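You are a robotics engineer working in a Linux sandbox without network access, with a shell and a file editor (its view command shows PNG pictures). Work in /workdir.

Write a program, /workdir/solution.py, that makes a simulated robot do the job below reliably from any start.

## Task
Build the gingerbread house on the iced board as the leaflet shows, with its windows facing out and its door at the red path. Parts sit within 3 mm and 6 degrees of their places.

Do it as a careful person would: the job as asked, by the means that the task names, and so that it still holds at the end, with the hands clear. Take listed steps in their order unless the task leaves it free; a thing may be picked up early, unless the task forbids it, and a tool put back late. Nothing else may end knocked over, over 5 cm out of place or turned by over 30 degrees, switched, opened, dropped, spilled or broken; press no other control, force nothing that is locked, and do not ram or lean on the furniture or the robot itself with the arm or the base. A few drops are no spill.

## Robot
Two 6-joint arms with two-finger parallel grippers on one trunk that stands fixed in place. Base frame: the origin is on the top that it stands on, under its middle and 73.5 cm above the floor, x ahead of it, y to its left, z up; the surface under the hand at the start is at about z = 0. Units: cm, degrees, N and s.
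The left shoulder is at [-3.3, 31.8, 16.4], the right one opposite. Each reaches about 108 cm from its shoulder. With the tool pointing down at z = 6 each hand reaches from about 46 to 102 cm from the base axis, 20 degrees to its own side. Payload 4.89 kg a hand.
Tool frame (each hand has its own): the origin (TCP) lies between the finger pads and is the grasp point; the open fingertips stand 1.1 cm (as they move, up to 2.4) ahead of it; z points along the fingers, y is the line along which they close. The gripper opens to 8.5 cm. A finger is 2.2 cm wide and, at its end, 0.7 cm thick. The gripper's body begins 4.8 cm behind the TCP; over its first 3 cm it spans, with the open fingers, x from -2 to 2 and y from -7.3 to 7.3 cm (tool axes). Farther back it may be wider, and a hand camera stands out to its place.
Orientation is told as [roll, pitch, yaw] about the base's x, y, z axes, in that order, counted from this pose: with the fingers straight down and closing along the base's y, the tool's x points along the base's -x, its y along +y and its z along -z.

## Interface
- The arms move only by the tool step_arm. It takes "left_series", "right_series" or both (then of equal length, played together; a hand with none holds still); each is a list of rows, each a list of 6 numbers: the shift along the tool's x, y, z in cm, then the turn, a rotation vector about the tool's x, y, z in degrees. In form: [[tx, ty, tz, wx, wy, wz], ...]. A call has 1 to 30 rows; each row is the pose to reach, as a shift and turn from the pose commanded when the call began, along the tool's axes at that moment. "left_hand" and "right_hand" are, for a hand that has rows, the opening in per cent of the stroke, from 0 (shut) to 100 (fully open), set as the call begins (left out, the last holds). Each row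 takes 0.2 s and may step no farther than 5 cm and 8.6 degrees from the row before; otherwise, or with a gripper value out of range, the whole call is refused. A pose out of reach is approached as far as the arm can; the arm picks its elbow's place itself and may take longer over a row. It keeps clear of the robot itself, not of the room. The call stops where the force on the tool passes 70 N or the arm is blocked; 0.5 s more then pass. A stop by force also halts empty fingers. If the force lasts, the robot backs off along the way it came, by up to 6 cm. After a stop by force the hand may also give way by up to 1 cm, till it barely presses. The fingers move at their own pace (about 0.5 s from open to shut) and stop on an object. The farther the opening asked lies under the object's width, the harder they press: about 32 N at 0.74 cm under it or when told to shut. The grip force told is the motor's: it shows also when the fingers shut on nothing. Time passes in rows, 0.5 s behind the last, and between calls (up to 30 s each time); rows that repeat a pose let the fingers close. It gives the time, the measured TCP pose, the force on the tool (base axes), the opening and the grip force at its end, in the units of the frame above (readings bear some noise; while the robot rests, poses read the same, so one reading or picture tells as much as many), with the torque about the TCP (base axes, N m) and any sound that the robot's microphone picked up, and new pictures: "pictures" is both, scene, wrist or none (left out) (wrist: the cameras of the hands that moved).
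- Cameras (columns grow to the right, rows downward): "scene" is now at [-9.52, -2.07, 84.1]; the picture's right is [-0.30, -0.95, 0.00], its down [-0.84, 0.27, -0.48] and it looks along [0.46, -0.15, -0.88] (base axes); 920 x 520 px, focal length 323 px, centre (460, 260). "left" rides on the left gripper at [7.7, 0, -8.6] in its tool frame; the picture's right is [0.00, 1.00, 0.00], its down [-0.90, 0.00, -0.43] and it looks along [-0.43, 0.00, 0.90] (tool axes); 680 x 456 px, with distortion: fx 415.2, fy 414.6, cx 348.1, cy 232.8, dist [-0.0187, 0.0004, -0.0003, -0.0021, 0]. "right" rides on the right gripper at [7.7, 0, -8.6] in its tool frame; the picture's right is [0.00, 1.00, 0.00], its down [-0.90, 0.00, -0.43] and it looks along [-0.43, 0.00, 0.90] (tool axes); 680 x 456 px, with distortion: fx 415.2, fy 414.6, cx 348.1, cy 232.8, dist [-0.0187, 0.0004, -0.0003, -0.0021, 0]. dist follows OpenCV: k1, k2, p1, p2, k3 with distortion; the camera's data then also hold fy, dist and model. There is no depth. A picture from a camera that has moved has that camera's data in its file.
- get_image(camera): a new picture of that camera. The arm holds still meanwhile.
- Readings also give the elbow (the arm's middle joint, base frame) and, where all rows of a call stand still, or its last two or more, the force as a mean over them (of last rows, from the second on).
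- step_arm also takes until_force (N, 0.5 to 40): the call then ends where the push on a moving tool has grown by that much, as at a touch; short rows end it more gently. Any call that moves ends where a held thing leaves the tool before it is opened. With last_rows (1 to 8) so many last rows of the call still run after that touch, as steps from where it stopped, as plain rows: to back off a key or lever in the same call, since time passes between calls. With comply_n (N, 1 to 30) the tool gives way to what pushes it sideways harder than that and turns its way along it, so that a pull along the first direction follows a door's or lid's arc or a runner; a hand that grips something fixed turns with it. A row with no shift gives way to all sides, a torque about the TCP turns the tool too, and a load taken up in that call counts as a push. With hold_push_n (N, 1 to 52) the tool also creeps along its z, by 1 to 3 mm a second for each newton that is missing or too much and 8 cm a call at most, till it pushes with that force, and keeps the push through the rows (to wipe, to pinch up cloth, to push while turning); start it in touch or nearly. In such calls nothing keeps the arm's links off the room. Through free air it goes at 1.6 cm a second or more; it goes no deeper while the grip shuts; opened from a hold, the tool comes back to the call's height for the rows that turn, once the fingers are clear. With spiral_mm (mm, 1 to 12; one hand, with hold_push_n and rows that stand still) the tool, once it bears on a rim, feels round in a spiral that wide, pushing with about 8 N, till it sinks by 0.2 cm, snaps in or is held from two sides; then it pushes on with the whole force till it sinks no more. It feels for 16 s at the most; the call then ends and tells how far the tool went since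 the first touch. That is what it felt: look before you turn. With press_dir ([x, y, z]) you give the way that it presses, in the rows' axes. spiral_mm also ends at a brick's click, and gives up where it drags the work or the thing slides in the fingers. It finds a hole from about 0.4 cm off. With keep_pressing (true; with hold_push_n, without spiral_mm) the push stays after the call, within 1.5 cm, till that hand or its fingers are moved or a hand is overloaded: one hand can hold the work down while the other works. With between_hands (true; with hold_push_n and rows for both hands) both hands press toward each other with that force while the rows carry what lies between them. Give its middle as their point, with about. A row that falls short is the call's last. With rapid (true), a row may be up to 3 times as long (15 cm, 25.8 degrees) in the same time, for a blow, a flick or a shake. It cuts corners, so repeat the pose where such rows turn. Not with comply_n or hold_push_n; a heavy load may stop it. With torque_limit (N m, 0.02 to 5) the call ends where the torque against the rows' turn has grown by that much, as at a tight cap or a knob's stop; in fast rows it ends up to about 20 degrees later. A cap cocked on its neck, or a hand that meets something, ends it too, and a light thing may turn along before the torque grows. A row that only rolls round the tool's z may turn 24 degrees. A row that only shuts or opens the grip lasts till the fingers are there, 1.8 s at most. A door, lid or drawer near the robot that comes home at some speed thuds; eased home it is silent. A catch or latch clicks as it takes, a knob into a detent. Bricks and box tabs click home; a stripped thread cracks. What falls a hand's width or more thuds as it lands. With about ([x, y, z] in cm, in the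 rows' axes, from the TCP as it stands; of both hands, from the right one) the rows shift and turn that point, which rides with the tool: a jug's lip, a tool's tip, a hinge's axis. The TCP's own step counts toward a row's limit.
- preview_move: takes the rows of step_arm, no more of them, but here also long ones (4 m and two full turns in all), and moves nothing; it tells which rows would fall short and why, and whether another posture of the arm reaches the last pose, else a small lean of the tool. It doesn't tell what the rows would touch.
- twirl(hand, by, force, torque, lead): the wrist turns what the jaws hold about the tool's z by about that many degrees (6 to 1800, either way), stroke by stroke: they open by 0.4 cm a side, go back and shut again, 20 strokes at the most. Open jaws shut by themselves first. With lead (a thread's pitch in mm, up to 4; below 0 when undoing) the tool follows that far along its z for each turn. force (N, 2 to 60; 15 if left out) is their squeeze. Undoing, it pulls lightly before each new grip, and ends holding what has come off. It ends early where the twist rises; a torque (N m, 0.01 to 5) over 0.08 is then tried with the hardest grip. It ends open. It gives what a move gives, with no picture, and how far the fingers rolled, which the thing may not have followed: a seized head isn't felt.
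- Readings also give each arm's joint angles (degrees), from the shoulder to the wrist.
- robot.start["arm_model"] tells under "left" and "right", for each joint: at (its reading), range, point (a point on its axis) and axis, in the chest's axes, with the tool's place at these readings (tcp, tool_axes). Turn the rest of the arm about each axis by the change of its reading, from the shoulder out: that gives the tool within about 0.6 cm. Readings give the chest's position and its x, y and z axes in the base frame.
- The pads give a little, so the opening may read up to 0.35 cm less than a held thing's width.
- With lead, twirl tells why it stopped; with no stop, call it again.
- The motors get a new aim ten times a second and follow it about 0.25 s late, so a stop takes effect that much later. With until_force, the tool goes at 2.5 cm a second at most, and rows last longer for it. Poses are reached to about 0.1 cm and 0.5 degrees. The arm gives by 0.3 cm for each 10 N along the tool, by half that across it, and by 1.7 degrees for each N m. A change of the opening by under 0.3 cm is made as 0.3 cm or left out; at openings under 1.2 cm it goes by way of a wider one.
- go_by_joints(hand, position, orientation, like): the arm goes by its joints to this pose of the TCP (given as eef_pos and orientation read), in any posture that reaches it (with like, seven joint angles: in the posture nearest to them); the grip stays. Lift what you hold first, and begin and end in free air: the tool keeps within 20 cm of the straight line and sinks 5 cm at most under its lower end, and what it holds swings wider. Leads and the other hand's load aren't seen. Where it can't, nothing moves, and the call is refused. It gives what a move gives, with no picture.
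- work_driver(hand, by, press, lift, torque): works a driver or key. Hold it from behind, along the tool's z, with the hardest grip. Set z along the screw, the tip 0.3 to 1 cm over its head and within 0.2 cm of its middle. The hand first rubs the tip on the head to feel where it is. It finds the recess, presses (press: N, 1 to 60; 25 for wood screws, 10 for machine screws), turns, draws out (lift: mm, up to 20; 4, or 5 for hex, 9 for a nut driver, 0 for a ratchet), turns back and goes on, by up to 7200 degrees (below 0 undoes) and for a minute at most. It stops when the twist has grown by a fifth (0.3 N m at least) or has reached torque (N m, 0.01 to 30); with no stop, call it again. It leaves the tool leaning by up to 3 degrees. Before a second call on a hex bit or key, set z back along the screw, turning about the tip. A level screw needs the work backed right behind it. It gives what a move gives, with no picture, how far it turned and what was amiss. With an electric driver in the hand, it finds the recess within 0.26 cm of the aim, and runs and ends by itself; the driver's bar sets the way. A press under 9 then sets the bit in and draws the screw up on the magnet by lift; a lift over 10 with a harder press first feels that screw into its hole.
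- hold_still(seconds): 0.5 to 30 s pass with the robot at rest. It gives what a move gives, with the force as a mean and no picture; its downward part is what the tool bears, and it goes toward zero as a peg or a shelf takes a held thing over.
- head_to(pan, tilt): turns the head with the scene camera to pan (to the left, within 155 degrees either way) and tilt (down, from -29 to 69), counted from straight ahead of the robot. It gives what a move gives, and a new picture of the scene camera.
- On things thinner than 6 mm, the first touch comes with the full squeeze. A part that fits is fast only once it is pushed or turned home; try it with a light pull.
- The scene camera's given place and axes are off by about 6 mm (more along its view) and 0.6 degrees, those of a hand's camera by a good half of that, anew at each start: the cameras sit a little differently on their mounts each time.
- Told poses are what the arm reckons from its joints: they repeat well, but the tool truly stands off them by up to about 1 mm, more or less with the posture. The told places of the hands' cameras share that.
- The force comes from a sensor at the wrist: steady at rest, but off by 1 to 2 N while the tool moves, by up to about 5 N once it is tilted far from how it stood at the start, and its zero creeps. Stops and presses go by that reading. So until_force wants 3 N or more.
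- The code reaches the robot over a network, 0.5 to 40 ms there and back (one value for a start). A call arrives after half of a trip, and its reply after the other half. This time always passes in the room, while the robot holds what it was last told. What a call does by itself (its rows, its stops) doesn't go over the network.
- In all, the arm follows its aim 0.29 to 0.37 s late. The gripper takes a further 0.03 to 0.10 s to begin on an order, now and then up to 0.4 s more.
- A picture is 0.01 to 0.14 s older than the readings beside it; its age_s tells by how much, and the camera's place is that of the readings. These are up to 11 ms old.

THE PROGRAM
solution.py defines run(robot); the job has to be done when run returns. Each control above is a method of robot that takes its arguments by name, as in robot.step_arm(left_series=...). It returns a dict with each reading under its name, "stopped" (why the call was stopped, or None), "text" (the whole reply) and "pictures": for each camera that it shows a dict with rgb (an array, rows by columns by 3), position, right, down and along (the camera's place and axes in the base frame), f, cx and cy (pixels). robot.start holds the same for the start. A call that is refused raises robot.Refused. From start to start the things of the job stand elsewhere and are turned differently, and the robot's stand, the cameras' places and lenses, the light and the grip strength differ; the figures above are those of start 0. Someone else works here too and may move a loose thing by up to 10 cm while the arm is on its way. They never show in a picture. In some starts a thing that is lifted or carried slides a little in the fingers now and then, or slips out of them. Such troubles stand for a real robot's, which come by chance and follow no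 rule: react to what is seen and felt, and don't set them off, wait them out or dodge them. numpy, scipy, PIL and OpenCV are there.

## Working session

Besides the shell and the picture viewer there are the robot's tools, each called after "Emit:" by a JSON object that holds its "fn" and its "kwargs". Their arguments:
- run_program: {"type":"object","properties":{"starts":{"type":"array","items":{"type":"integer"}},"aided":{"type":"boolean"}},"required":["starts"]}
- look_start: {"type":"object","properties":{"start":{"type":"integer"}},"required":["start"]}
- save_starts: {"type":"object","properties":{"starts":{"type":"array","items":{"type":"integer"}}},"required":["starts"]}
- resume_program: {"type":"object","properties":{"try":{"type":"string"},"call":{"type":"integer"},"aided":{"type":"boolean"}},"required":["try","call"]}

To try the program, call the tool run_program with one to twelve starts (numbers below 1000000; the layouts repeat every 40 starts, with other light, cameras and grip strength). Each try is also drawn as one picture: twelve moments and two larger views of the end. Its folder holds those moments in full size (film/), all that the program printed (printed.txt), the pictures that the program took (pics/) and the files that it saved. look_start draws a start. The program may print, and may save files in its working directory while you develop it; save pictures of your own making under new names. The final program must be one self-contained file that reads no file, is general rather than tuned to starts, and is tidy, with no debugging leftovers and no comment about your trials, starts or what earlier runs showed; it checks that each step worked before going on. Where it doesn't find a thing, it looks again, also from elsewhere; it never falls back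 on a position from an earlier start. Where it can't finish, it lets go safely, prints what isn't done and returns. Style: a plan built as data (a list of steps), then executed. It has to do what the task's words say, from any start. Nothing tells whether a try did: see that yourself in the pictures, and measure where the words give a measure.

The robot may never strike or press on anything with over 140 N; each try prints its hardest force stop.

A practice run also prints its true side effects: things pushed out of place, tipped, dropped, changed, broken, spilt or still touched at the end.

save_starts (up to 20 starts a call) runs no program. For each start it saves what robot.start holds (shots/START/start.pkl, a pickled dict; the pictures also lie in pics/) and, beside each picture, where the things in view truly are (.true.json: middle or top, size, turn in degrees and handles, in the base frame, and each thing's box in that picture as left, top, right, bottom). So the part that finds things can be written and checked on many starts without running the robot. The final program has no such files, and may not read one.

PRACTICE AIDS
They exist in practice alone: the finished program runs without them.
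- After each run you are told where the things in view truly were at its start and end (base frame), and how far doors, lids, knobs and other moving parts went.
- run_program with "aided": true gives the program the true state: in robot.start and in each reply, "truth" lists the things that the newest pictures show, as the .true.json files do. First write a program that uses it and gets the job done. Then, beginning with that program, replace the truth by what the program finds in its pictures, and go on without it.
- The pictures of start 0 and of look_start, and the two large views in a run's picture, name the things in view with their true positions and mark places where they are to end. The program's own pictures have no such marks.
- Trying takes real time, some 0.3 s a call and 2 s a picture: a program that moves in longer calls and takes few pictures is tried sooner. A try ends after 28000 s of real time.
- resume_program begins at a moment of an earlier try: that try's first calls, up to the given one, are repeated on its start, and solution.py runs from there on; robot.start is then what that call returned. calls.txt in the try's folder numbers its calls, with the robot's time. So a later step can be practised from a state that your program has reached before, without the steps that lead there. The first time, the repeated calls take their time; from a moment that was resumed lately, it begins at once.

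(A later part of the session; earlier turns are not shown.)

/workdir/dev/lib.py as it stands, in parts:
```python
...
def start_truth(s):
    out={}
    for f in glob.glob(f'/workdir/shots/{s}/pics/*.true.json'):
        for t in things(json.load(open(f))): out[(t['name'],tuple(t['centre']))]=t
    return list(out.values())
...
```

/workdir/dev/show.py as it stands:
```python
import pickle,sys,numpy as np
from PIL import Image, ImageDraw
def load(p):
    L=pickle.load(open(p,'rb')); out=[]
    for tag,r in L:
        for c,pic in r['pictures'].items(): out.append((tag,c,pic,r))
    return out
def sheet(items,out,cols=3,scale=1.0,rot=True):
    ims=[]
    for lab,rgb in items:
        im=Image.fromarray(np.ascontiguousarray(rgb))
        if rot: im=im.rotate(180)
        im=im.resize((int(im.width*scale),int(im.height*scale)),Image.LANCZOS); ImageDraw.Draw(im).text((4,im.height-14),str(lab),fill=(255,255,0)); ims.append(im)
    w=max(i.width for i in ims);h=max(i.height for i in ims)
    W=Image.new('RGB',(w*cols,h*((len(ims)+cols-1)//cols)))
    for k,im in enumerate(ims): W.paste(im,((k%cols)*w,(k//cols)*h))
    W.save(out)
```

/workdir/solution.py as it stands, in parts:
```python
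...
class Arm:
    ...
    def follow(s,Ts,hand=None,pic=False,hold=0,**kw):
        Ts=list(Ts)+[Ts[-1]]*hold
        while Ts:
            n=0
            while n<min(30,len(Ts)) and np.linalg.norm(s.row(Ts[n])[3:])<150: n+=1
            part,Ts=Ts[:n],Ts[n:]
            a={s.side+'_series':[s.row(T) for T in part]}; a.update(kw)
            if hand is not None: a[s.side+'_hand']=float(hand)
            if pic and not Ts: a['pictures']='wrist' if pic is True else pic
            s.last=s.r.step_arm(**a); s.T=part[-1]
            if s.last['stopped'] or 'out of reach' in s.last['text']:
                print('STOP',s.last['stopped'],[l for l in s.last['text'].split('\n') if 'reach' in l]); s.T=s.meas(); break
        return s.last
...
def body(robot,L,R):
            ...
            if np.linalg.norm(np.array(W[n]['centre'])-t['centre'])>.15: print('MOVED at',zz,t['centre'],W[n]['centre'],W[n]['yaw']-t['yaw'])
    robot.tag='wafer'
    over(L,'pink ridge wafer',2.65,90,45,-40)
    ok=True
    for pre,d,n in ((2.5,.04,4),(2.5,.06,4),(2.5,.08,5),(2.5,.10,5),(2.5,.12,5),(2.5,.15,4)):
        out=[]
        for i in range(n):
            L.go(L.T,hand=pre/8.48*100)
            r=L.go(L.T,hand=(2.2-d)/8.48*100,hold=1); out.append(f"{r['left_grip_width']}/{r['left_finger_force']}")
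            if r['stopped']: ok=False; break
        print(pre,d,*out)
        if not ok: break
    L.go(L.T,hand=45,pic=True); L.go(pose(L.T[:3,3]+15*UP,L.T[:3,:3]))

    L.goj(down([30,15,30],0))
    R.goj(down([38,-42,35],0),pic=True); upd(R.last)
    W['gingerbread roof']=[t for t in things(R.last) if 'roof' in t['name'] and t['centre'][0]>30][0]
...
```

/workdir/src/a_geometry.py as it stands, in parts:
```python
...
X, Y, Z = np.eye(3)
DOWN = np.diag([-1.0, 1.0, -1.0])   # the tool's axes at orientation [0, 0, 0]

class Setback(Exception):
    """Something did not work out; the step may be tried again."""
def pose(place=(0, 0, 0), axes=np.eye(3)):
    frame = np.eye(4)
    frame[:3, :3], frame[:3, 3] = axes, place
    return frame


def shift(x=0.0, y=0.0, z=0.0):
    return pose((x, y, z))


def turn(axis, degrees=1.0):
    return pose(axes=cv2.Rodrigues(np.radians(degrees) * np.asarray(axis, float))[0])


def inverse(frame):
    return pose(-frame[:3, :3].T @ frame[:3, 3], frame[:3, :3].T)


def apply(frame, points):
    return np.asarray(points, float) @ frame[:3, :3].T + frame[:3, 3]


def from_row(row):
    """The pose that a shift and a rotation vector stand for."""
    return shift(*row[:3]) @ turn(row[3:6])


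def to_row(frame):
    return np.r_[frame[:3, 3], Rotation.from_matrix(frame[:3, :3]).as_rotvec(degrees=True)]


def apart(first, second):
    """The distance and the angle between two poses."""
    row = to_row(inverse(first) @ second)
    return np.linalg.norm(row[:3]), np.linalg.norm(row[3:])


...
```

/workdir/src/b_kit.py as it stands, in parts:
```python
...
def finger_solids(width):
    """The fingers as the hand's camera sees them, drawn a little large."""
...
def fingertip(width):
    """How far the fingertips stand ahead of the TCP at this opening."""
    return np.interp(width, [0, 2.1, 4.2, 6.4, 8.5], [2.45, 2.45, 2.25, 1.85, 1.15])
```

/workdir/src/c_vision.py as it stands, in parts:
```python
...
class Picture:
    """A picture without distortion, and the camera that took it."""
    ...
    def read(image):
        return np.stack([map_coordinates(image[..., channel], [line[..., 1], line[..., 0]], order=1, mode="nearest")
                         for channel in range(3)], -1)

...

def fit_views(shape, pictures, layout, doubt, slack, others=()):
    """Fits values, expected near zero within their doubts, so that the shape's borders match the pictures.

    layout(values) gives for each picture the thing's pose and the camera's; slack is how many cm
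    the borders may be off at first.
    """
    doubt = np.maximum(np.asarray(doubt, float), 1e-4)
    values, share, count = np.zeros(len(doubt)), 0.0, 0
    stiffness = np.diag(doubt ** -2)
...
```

View /tmp/a.png

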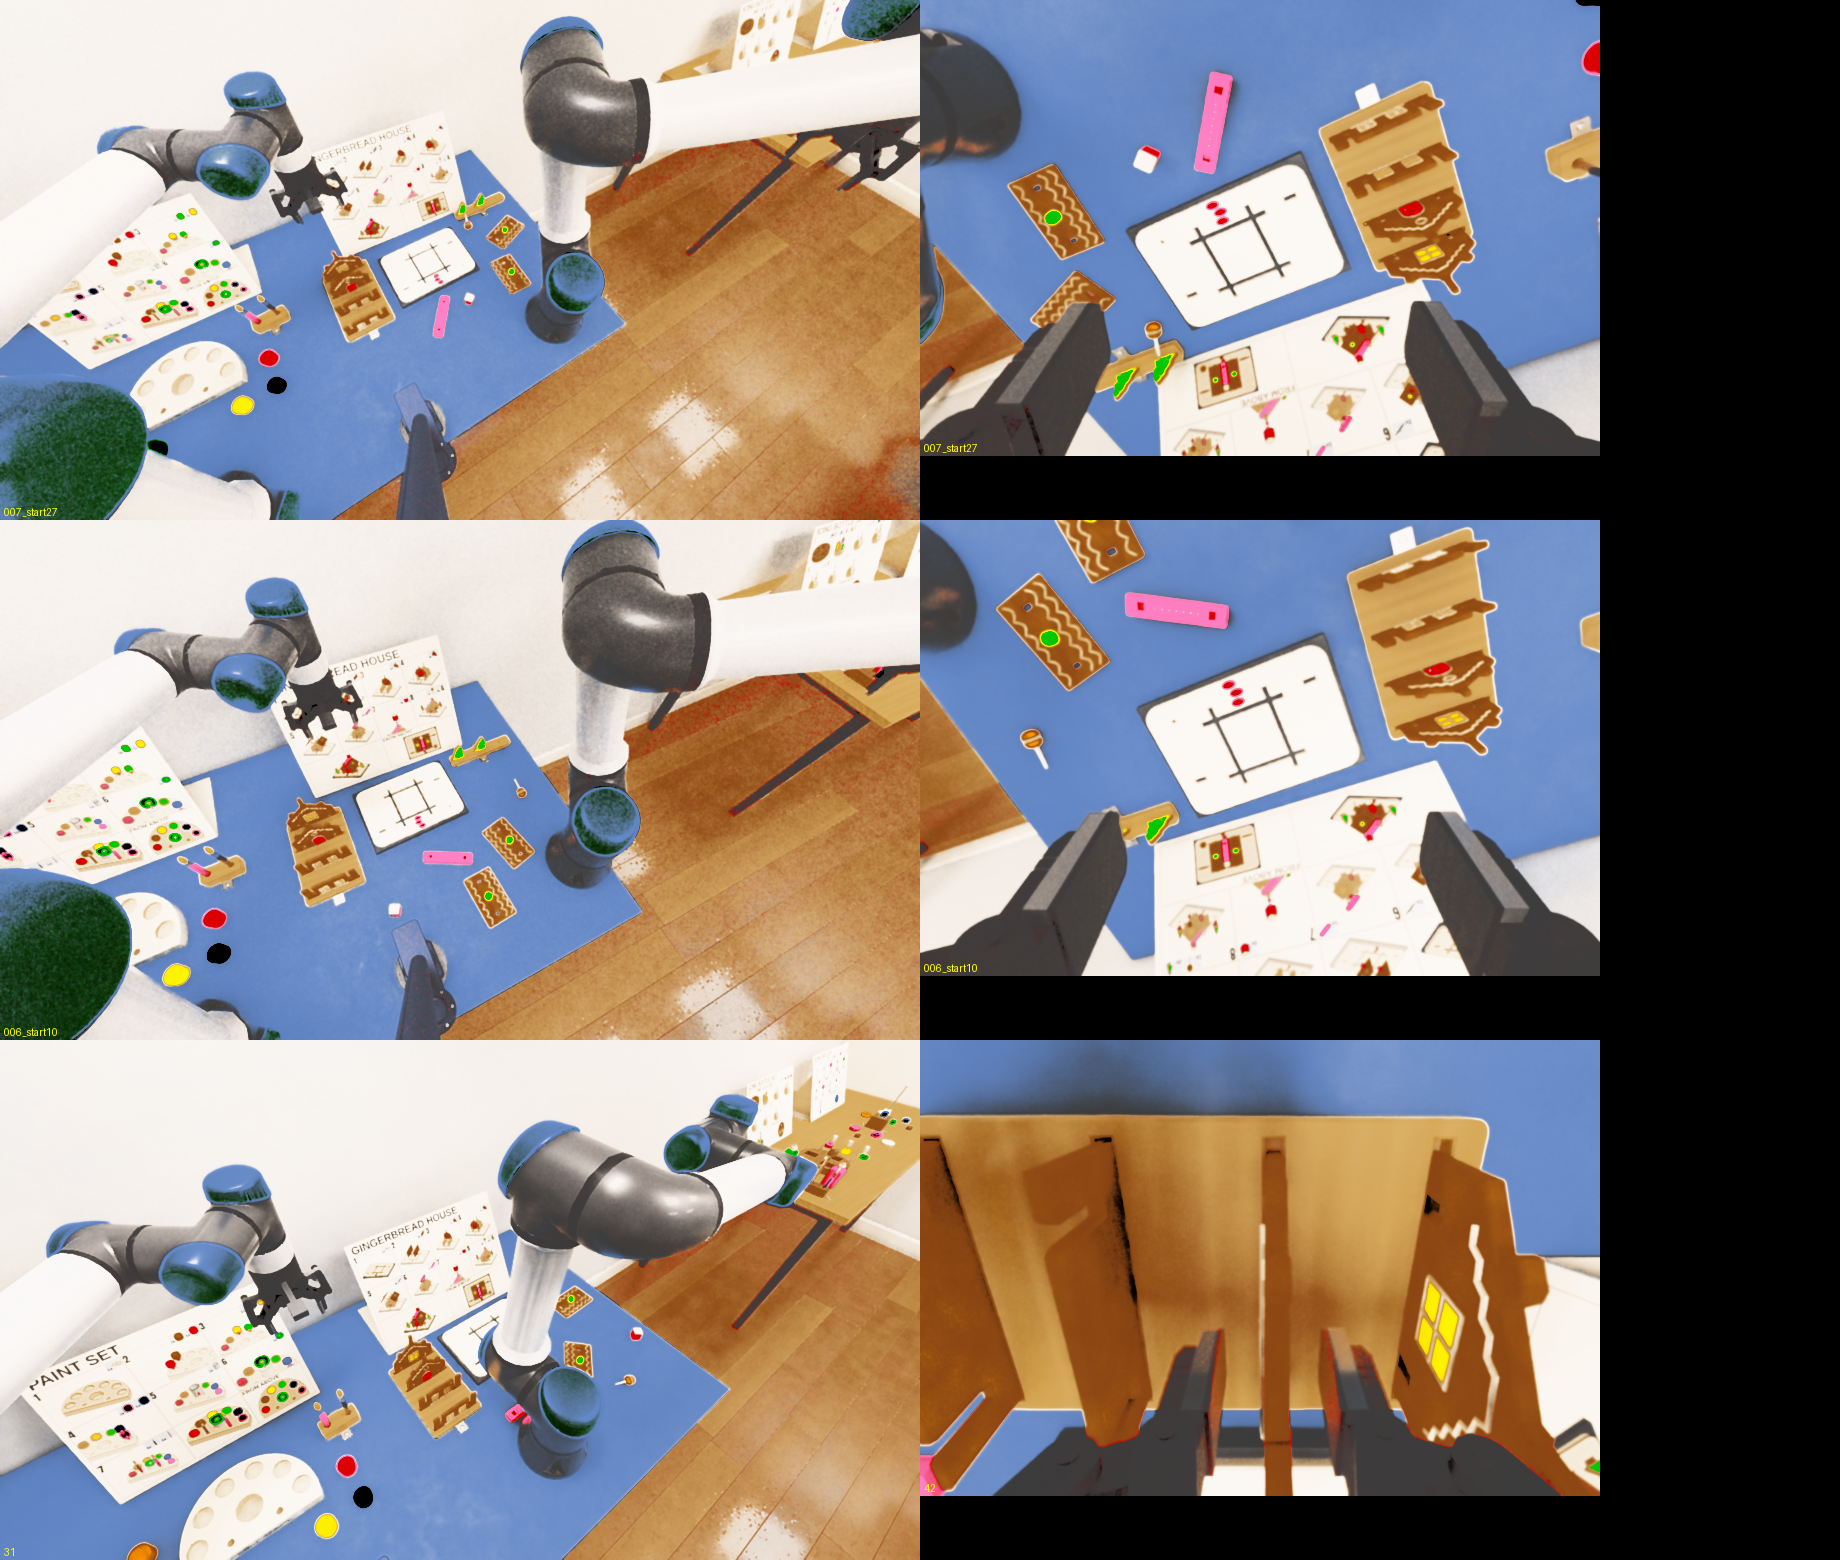

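```bash
cd /workdir; cat > /tmp/r.py <<'E'
exec(open('/workdir/dev/lib.py').read())
for s in range(40):
    T=start_truth(s); g=lambda n:sorted([t for t in T if n in t['name']],key=lambda t:t['centre'][0])
    f=lambda ts,y=True:' '.join('(%.0f,%.0f%s)'%(*t['centre'][:2],',%.0f'%t['yaw'] if y else '') for t in ts) or '-'
    print(s,'B',f(g('board')),'W',f(g('wall')[:1],0),'L',f(g('d leaflet')),'R',f(g('roof')),'Wa',f(g('wafer')),'C',f(g('chimney'),0),'Lo',f(g('lolli')),'br',f(g('brush')[:1],0))
E
python3 /tmp/r.py
```

```text
0 B (38,-15,-90) W (28,6) L (62,-14,-90) R (15,-28,-170) (32,-42,93) Wa (16,-6,-91) C (21,-14) Lo (59,-41,-156) br (43,26)
1 B (35,-11,-90) W (24,12) L (58,-10,-89) R (5,-24,36) (31,-33,-137) Wa (17,-6,148) C (20,-22) Lo - br (38,31)
2 B (35,-19,91) W (28,12) L (63,-11,-89) R (19,-16,169) (21,-39,-83) Wa (17,-27,86) C (29,-2) Lo (53,-37,74) br (43,31)
3 B (35,-10,-91) W (24,12) L (57,-12,-91) R (4,-29,-106) (30,-34,169) Wa (17,-15,-88) C (14,-9) Lo (56,-40,155) br (38,31)
4 B (34,-12,-91) W (24,12) L (56,-9,-91) R (10,-26,-24) (54,-38,-62) Wa (11,12,52) C (15,-5) Lo (27,-34,-42) br (38,31)
5 B (35,-10,-96) W (24,12) L (58,-12,-91) R (11,-28,-177) (28,-35,80) Wa (11,-16,-121) C (38,-32) Lo (55,-37,-118) br (38,31)
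6 B (41,-17,-91) W (28,6) L (63,-16,-90) R (22,-29,-138) (39,-38,179) Wa (14,-9,-68) C - Lo - br (43,26)
7 B (36,-39,-88) W (24,-18) L - R (12,-65,-108) (33,-71,160) Wa (20,-40,-5) C (17,-22) Lo - br (38,1)
8 B (39,-37,-92) W (28,-14) L (61,-28,-88) R (11,-56,146) (36,-59,175) Wa (23,-34,159) C (36,-69) Lo - br (43,6)
9 B (42,-57,-89) W (28,-34) L - R (17,-67,118) (20,-83,-138) Wa - C (30,-86) Lo (44,-81,20) br (43,-9)
10 B (36,-12,-89) W (24,12) L (58,-11,-91) R (7,-19,-87) (16,-29,102) Wa (19,-14,-28) C (13,1) Lo - br (38,31)
11 B (38,-13,-176) W (28,6) L (63,-16,-90) R (26,-44,-62) (39,-36,-172) Wa (18,-24,147) C (23,-1) Lo (41,-47,123) br (43,26)
12 B (41,-16,-86) W (28,6) L (63,-16,-90) R (18,-19,-173) (36,-40,-177) Wa (10,1,-172) C (25,-29) Lo (44,-38,128) br (43,26)
13 B (35,-10,-94) W (24,12) L (57,-24,-90) R (11,-29,62) (24,-33,-170) Wa (19,-12,6) C (16,8) Lo (35,-34,156) br (38,31)
14 B (40,-16,-92) W (28,6) L (62,-14,-90) R (33,-37,162) Wa (18,-21,-173) C (37,-48) Lo (60,-44,-7) br (43,26)
15 B (42,-15,-89) W (28,6) L (63,-15,-90) R (17,-31,-146) (34,-38,173) Wa (20,-9,138) C (41,-40) Lo - br (43,26)
16 B (31,-11,-91) W (18,12) L (52,-5,-89) R (1,-15,18) (27,-36,9) Wa (11,-5,179) C (18,-20) Lo (11,-27,-123) br -
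17 B (30,-11,-89) W (24,12) L (58,-0,-89) R (12,-17,37) (30,-35,-91) Wa - C (31,-41) Lo (38,-44,-172) br -
18 B (35,-10,-91) W (24,12) L (58,-11,-90) R (10,-20,-45) (24,-36,-9) Wa (14,-4,-83) C (18,2) Lo (39,-42,169) br -
19 B (40,-15,-88) W (28,6) L (63,-16,-90) R (39,-41,167) Wa (21,-10,-173) C (16,-14) Lo (26,-22,-115) br (43,26)
20 B (40,-10,-89) W (28,12) L (62,-9,-91) R (26,-34,109) (39,-33,-6) Wa (18,-5,63) C (21,4) Lo (24,-24,-24) br (43,31)
21 B (39,-26,-94) W (28,-4) L (62,-26,-92) R (40,-57,-130) Wa (21,-25,-128) C (8,-20) Lo - br (43,16)
22 B (37,-11,-86) W (24,12) L (58,-12,-89) R (11,-28,161) (32,-37,103) Wa (20,-6,-10) C - Lo (37,-46,41) br (38,31)
23 B (35,-10,-84) W (24,12) L (57,-12,-90) R (24,-34,-174) (35,-32,-177) Wa (17,-16,6) C (13,2) Lo (52,-38,2) br (38,31)
24 B (41,-36,-89) W (28,-14) L (62,-22,-91) R (38,-59,138) Wa (20,-27,46) C (39,-70) Lo - br (43,6)
25 B (42,-16,-94) W (28,6) L (63,-16,-90) R (24,-23,142) (32,-42,72) Wa (15,-4,-84) C - Lo (60,-44,-19) br (43,26)
26 B (38,-16,-93) W (28,6) L (62,-14,-90) R (37,-36,-102) Wa (21,-11,91) C (19,-22) Lo - br (43,26)
27 B (37,-20,-90) W (28,2) L (61,-21,-92) R (36,-47,-159) Wa (21,-16,-128) C (21,-25) Lo (45,-38,-108) br (43,21)
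28 B (34,-12,-90) W (24,12) L (56,-6,-92) R (8,-23,-148) (26,-33,165) Wa (15,-7,55) C (38,-30) Lo (50,-36,-99) br -
29 B (40,-36,-90) W (28,-14) L (63,-35,-89) R (13,-56,56) (30,-62,160) Wa - C (20,-30) Lo (44,-66,31) br (43,6)
30 B (41,-10,-85) W (28,12) L (63,-11,-91) R (38,-38,163) Wa (19,-4,-14) C (38,-26) Lo (59,-43,118) br (43,31)
31 B (36,-50,-90) W (24,-28) L - R (17,-63,44) (33,-78,-178) Wa (16,-44,180) C (14,-82) Lo (6,-67,-19) br (38,-9)
32 B (37,-10,-88) W (24,12) L (58,-11,-90) R (17,-24,94) (32,-33,-172) Wa (21,-7,44) C (13,-9) Lo (41,-44,-178) br (38,31)
33 B (41,-20,-91) W (28,2) L (63,-20,-89) R (18,-21,-49) (36,-42,-19) Wa (18,-33,-93) C (20,-1) Lo (57,-50,-142) br (43,21)
34 B (37,-21,-91) W (24,2) L (58,-21,-89) R (22,-42,-175) (32,-48,-172) Wa (10,-22,-130) C (22,-32) Lo (49,-47,-25) br (38,21)
35 B (38,-10,-91) W (28,12) L (62,-11,-91) R (28,-36,2) (40,-29,79) Wa (16,-15,155) C (37,-38) Lo - br (43,31)
36 B (35,-11,-89) W (24,12) L (58,-10,-88) R (16,-26,-17) (33,-33,159) Wa (15,-11,-111) C (12,-3) Lo (36,-44,110) br (38,31)
37 B (35,-11,-94) W (24,12) L (57,-9,-92) R (12,-25,140) (31,-34,169) Wa (15,0,-114) C - Lo (52,-38,52) br -
38 B (36,-10,-90) W (24,12) L (56,-5,-90) R (23,-35,180) (34,-41,155) Wa (16,-11,-164) C (12,-28) Lo (34,-28,17) br (38,31)
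39 B (41,-35,-91) W (28,-14) L - R (28,-56,-10) Wa (16,-28,133) C (29,-66) Lo (40,-55,10) br (43,6)
```

```bash
cd /workdir; cat > src/d_motion.py <<'E'


# ------------------------------------------------------- arms and free space

JOINT_LIMITS = np.array([[-170, -95, 2, -66, 12, -175], [170, 112, 164, 273, 168, 175]])
PARKED = {"left": (-10, -15, 90, 75, 90, 0), "right": (-160, -10, 90, 80, 90, 0)}
STROKE = 8.48
MAST = np.array([(0, 0, z, 3.0) for z in range(6, 90, 3)] + [(0, 0, 0, 7.0), (5, 0, 5, 4.0)])


def hand_balls(width):
    """Balls (x, y, z, radius) in the tool's frame that hold the gripper and its camera."""
    tip, pad = fingertip(width), width / 2
    top = [np.interp(width, [0, 2.1, 4.2, 8.5], values) for values in ([5.8, 6.15, 6.4, 6.5], [-6.35, -6.95, -7.5, -8.9])]
    finger = [(x, pad + 0.35, tip - back, 0.37) for x in (-0.74, 0.74) for back in (0.37, 1.2, 2.4)]
    finger += [(0, pad + 0.7, tip - back, 0.7) for back in (1.2, 2.4, 3.6)]
    finger += [(x, *knuckle, 0.65) for x in (-1.2, 0, 1.2) for knuckle in np.linspace((pad + 2.75, tip - 5), top, 6)]
    body = [(0, y, -7, 2.1) for y in (-2.2, 0, 2.2)] + [(0, 0, -12.5, 4.3), (0, 0, -17, 4.6)]
    body += [(-4.1, y, z, 1.8) for y in (-0.7, 0.7) for z in (-9.6, -11.3)] + [(5.2, 0, -11.5, 1), (7.9, 0, -10, 2)]
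    return np.array(finger + [(x, -y, z, radius) for x, y, z, radius in finger] + body)


def load_balls(shape, place):
    """Balls in the tool's frame over a held thing."""
    points = [apply(place @ frame, list(product(*(np.linspace(a, b, int((b - a) / 3) + 2) for a, b in zip(low, high)))))
              for low, high, frame in shape.blocks]
    return np.c_[np.vstack(points), np.full(sum(map(len, points)), 0.1)]


def carried(tools, balls):
    """Balls of the tool's frame in the base frame, for each pose of the tool."""
    places = balls[:, :3] @ tools[:, :3, :3].transpose(0, 2, 1) + tools[:, None, :3, 3]
    return np.concatenate([places, np.broadcast_to(balls[:, 3:], (*places.shape[:2], 1))], 2)


def ball_gap(balls, others):
    """For each pose, the least gap between two sets of balls."""
    first, second = balls[..., :3], np.swapaxes(others[..., :3], -1, -2)
    squares = (first ** 2).sum(-1)[..., None] - 2 * first @ second + (second ** 2).sum(-2)[..., None, :]
    return (np.sqrt(np.abs(squares)) - balls[..., 3:] - others[..., None, :, 3]).min((1, 2))


def block_gap(balls, blocks):
    """For each pose, the least gap between balls and the table or any of the blocks."""
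    gap = (balls[..., 2] - balls[..., 3]).min(1)
    for low, high, frame in blocks:
        points = apply(inverse(frame), balls[..., :3])
        out = np.maximum(low - points, points - high)
        distance = np.sqrt((np.maximum(out, 0) ** 2).sum(2)) + np.minimum(out.max(2), 0)
        gap = np.minimum(gap, (distance - balls[..., 3]).min(1))
    return gap


class Linkage:
    """One arm's geometry, with the elbow up."""

    def __init__(self, side):
        self.sign = 1 if side == "right" else -1
        self.shoulder = np.array([6, -42 * self.sign, 16.39])

    def chain(self, joints):
        """For rows of joint angles: the tool's poses, the sideways axis, the elbow and the wrist's joints."""
        swing, lift, bend, nod, lean, roll = np.radians(np.atleast_2d(joints)).T[..., None]
        ahead = np.cos(swing) * X + self.sign * np.sin(swing) * Y
        aside = self.sign * np.cross(Z, ahead)
        pitch = lift + bend - nod
        out = ahead * np.cos(pitch) - Z * np.sin(pitch)
        tool_z = aside * np.cos(lean) - (Z * np.cos(pitch) + ahead * np.sin(pitch)) * np.sin(lean)
        tool_x = -out * np.cos(roll) - self.sign * np.cross(tool_z, out) * np.sin(roll)
        elbow = self.shoulder + 42.5 * (ahead * np.sin(lift) + Z * np.cos(lift))
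        first = elbow + 39.2 * (ahead * np.sin(lift + bend) + Z * np.cos(lift + bend))
        second = first + 13.4 * aside
        third = second + 10 * out
        tools = np.tile(np.eye(4), (len(out), 1, 1))
        tools[:, :3] = np.stack([tool_x, np.cross(tool_z, tool_x), tool_z, third + 24.2 * tool_z], 2)
        return tools, aside, elbow, first, second, third

    def joints(self, tools):
        """The joint angles for poses of the tool; not a number where a pose is out of reach."""
        tools = np.reshape(tools, (-1, 4, 4))
        tool_x, tool_z = tools[:, :3, 0], tools[:, :3, 2]
        wrist = tools[:, :3, 3] - 24.2 * tool_z - self.shoulder
        with np.errstate(invalid="ignore"):
            swing = self.sign * np.arctan2(wrist[:, 1], wrist[:, 0]) - np.arcsin(13.4 / np.hypot(*wrist.T[:2]))
            swing = (swing + np.pi) % (2 * np.pi) - np.pi
            ahead = np.cos(swing)[:, None] * X + self.sign * np.sin(swing)[:, None] * Y
            lean = np.arccos(np.clip(self.sign * (np.cross(Z, ahead) * tool_z).sum(1), -1, 1))
            pitch = np.arctan2(-(tool_z * ahead).sum(1), -tool_z[:, 2])
            out = ahead * np.cos(pitch)[:, None] - Z * np.sin(pitch)[:, None]
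            far, high = ((wrist - 10 * out) * ahead).sum(1), (wrist - 10 * out)[:, 2]
            bend = np.arccos((far ** 2 + high ** 2 - 42.5 ** 2 - 39.2 ** 2) / (2 * 42.5 * 39.2))
            lift = np.arctan2(far, high) - np.arctan2(39.2 * np.sin(bend), 42.5 + 39.2 * np.cos(bend))
            roll = np.arctan2(-self.sign * (np.cross(tool_z, out) * tool_x).sum(1), -(out * tool_x).sum(1))
        return np.degrees([swing, lift, bend, lift + bend - pitch, lean, roll]).T

    def balls(self, joints):
        """The tool's poses, and balls over the arm: base and upper arm, forearm, wrist."""
        tools, aside, elbow, first, second, third = self.chain(joints)

        def limb(start, end, radius, count):
            places = np.linspace(start, end, count, axis=1)
            return np.concatenate([places, np.full((*places.shape[:2], 1), radius)], 2)

        shoulder = np.broadcast_to(self.shoulder, elbow.shape)
        upper = [limb(shoulder - 14 * Z, shoulder + Z, 6.8, 4), limb(shoulder + 5 * aside, shoulder + 15 * aside, 6.5, 3),
                 limb(shoulder + 13.8 * aside, elbow + 13.8 * aside, 5.5, 10), limb(elbow + 15 * aside, elbow, 6.3, 4)]
        wrist = [limb(first - aside, second, 4.4, 5), limb(second, third, 4.4, 3),
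                 limb(third - tools[:, :3, 2], third + 4 * tools[:, :3, 2], 4.4, 2)]
        return tools, np.hstack(upper), limb(elbow + 0.7 * aside, first + 0.7 * aside, 4.4, 10), np.hstack(wrist)


class Space:
    """Tells how freely one arm stands among blocks and the rest of the robot."""

    def __init__(self, linkage, blocks, rest):
        self.linkage, self.blocks, self.rest = linkage, blocks, rest

    def gap(self, joints, width, load=None):
        """For each row of joint angles, the room left round the hand; links and joints keep a reserve."""
        joints = np.atleast_2d(joints)
        gaps = np.minimum(joints - JOINT_LIMITS[0], JOINT_LIMITS[1] - joints).min(1) / 3 - 0.7
        gaps[np.isnan(gaps)] = -99
        good = gaps > 0
        if good.any():
            tools, upper, fore, wrist = self.linkage.balls(joints[good])
            hand = carried(tools, hand_balls(width) if load is None else np.vstack([hand_balls(width), load]))
            links = np.hstack([upper[:, 10:], fore, wrist])
            gaps[good] = np.min([gaps[good], block_gap(hand, self.blocks), block_gap(links, self.blocks) - 1,
                                 ball_gap(np.hstack([upper[:, 5:], fore, wrist, hand]), self.rest) - 0.5,
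                                 ball_gap(np.hstack([wrist, hand]), upper[:, :15]) - 0.5,
                                 ball_gap(hand, fore) - 0.5], axis=0)
        return gaps

    def passable(self, stations, width, load):
        """Whether the way through these joint angles keeps clear, less so just at its ends."""
        joints = np.vstack([np.linspace(a, b, int(np.abs((b - a) * [1, 1, 1, 0.6, 0.5, 0.3]).max() / 1.2) + 2)
                            for a, b in zip(stations, stations[1:])])
        if len(joints) > 16 and self.gap(joints[4:-4:8], width, load).min() < -2:
            return False
        gaps = self.gap(joints, width, load)
        moved = np.r_[0, np.abs(np.diff(joints, axis=0)).max(1).cumsum()]
        wanted = np.minimum(np.minimum(gaps[0] + 0.1 * moved, gaps[-1] + 0.1 * (moved[-1] - moved)) - 0.15, 1.8)
        return bool((gaps >= wanted).all())

    def route(self, start, goal, width, load=None):
        """Joint angles to pass on a free way: straight, over things, or round them."""
        ends = self.linkage.chain([start, goal])[0]
        ways = [[start, goal]]
        for height in ends[:, 2, 3].min() + np.array([3, 6, 10, 15, 22, 30, 38]):
            raised = self.linkage.joints([shift(z=max(height - end[2, 3], 0)) @ end for end in ends])
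            if not np.isnan(raised).any():
                ways.append([start, *raised, goal])
        chance = np.random.default_rng(0)
        for spread in np.linspace(10, 45, 150):
            way = ways[chance.integers(min(len(ways), 7))]
            half = len(way) // 2
            between = (way[half - 1] + way[half]) / 2 + spread * chance.normal([0, -0.4, -0.3, -0.6, 0, 0], 0.7)
            ways.append([*way[:half], between, *way[half:]])
        for way in ways:
            if self.passable(way, width, load):
                return way
        raise Setback("found no free way for the arm")


class Arm:
    """Moves one arm and takes its camera's pictures."""

    def __init__(self, link, side):
        self.link, self.side, self.linkage = link, side, Linkage(side)
        self.mount = inverse(self.tool) @ Picture(link.robot.start["pictures"][side]).told
        self.calibrated, self.tint = False, None
        self.halted = False

    def reading(self, name):
        return np.array(self.link.state[f"{self.side}_{name}"], float)

    @property
    def tool(self):
        turned = Rotation.from_euler("xyz", self.reading("orientation"), degrees=True)
        return pose(self.reading("eef_pos"), turned.as_matrix() @ DOWN)

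    @property
    def joints(self):
        return self.linkage.joints(self.tool)[0]

    @property
    def width(self):
        return float(self.reading("grip_width"))

    def body(self, joints):
        tools, *links = self.linkage.balls(joints)
        return np.hstack([*links, carried(tools, hand_balls(self.width))])[0]

    def follow(self, poses, width=None, look=False, **options):
        """Plays poses of the tool, one a row; tells whether it got through them."""
        poses = list(poses) + [poses[-1]] * (2 if look else 0)
        if width is not None:
            options[f"{self.side}_hand"] = float(np.clip(100 * width / STROKE, 0, 100))
        while poses:
            back, rows = inverse(self.tool), []
            while poses and len(rows) < 30 and (not rows or np.linalg.norm(rows[-1][3:]) < 140):
                rows.append(to_row(back @ poses.pop(0)).tolist())
            options["pictures"] = "wrist" if look and not poses else "none"
            reply = self.link.call("step_arm", **{f"{self.side}_series": rows}, **options)
            if reply["stopped"] or "out of reach" in reply["text"]:
                return False
        return True

    def line(self, goal, step=4.0, start=None):
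        start = self.tool if start is None else start
        row = to_row(inverse(start) @ goal)
        count = int(max(np.linalg.norm(row[:3]) / step, np.linalg.norm(row[3:]) / min(7, 4 * step))) + 1
        return [start @ from_row(row * (i + 1) / count) for i in range(count)]

    def sweep(self, stations, step=4.2):
        """Poses of the tool as the joints go evenly from station to station."""
        poses = []
        for first, last in zip(stations, stations[1:]):
            tools = self.linkage.chain(np.linspace(first, last, 40))[0]
            steps = np.array([apart(a, b) for a, b in zip(tools, tools[1:])]) / [step, 1.7 * step]
            effort = np.r_[0, np.maximum(steps.max(1), np.abs(last - first).max() / 39 / 9 + 1e-9).cumsum()]
            shares = np.interp(np.linspace(0, effort[-1], int(effort[-1]) + 2)[1:], effort, np.linspace(0, 1, 40))
            poses += list(self.linkage.chain(first + np.r_[shares, 1][:, None] * (last - first))[0])
        return poses

    def grip(self, width, look=False):
        self.follow([self.tool] * 2, width, look)

    def picture(self):
        """What the hand's camera shows now."""
        if self.side not in self.link.state["pictures"]:
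            self.link.call("step_arm", **{f"{self.side}_series": [[0.0] * 6] * 2}, pictures="wrist")
        picture = Picture(self.link.state["pictures"][self.side], self.tint)
        picture.tool, picture.camera = self.tool, self.tool @ self.mount
        picture.cover = [(finger_solids(self.width), self.tool)]
        return picture


class Link:
    """The robot and its latest reply."""

    def __init__(self, robot):
        self.robot, self.state = robot, robot.start

    def call(self, control, **arguments):
        try:
            self.state = getattr(self.robot, control)(**arguments)
        except self.robot.Refused as refusal:
            raise Setback(f"the robot refused a move: {refusal}")
        return self.state
E
cat > dev/e6.py <<'E'

import pickle
def run(robot):
    link=Link(robot); L,R=Arm(link,'left'),Arm(link,'right'); log=[]
    def keep(tag): log.append((tag,link.state))
    def space(a,o): return Space(a.linkage,[],np.vstack([MAST,o.body(o.joints)]))
    print(R.joints,link.state['right_joint angles'],L.joints,link.state['left_joint angles'])
    for a in (L,R): a.follow(a.line(shift(z=max(0,42-a.tool[2,3]))@a.tool))
    for pan in (-150,-100,100,150):
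        link.call('head_to',pan=pan,tilt=40); keep('head')
    def go(a,o,q,**k):
        ok=a.follow(a.sweep(space(a,o).route(a.joints,np.array(q,float),8.5)),**k); print(ok,a.joints.round(1),link.state['clock'])
    go(L,R,PARKED['left']); go(R,L,PARKED['right'])
    link.call('head_to',pan=-30,tilt=58); keep('scene')
    go(L,R,L.linkage.joints(pose((30,-5,40),DOWN))[0],look=True); keep('survey')
    go(L,R,L.linkage.joints(shift(20,10,36)@turn(Z,-150)@pose(axes=DOWN))[0],look=True); keep('mast')
    rng=np.random.default_rng(int(abs(R.tool[0,3])*1000)); out=[]
    for a,o in ((L,R),(R,L)):
        if a is R:
            go(L,R,PARKED['left']); go(R,L,R.linkage.joints(pose((35,-35,40),DOWN))[0],look=True); keep('survey')
        sp=space(a,o); n=0
        while n<45:
            T=shift(rng.uniform(-3,30),rng.uniform(-65 if a is R else -48,-5),rng.uniform(3,14))@turn(Z,rng.uniform(-180,180))@turn(Y,rng.choice([0,0,0,20,-20,40]))@pose(axes=DOWN)
            q=a.linkage.joints(T)[0]; g=sp.gap(q,8.5)[0]
            if not -3.5<g<1.5 or np.min(np.minimum(q-JOINT_LIMITS[0],JOINT_LIMITS[1]-q))<7 or block_gap(carried(T[None],hand_balls(8.5)),[])[0]<1.6: continue
            up=a.linkage.joints(shift(z=20)@T)[0]
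            if np.isnan(up).any(): continue
            if sp.gap(np.linspace(a.joints,up,20),8.5).min()<g+.5: continue
            poses=list(a.linkage.chain(np.linspace(a.joints,up,9)[1:])[0])+a.line(T,2.5,shift(z=20)@T)
            try: r=robot.preview_move(**{a.side+'_series':[to_row(inverse(a.tool)@p).tolist() for p in poses]})
            except robot.Refused as e: print('ref',e); continue
            out.append((a.side,o.joints,np.array(poses),r['text'])); n+=1
    pickle.dump(log,open('log.pkl','wb')); pickle.dump(out,open('prev.pkl','wb'))
E
cat src/a_geometry.py src/b_kit.py src/c_vision.py src/d_motion.py dev/e6.py > solution.py; python3 - <<'E'
exec(open('/workdir/dev/lib.py').read())
k=Linkage('right'); q=np.array([[-35.4,-25.3,119.7,94.5,89.9,-35.4],[10,20,80,60,70,100]]); T=k.chain(q)[0]; print(T[0],k.joints(T))
k=Linkage('left'); q=np.array([[42.1,9.5,88.4,97.9,90,42.1],[10,20,80,60,70,100]]); T=k.chain(q)[0]; print(T[0],k.joints(T))
sp=Space(k,[],MAST); t=time.time(); print(sp.gap(q,8.5),time.time()-t)
E
```

```text
[[ -1.     -0.      0.002  39.026]
 [ -0.      1.      0.    -48.98 ]
 [ -0.002   0.     -1.     27.624]
 [  0.      0.      0.      1.   ]] [[-35.4 -25.3 119.7  94.5  89.9 -35.4]
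 [ 10.   20.   80.   60.   70.  100. ]]
[[-1.     0.    -0.    38.45 ]
 [ 0.     1.     0.    -5.381]
 [ 0.     0.    -1.    28.719]
 [ 0.     0.     0.     1.   ]] [[ 42.1   9.5  88.4  97.9  90.   42.1]
 [ 10.   20.   80.   60.   70.  100. ]]
[8.195 9.882] 0.000990152359008789
```

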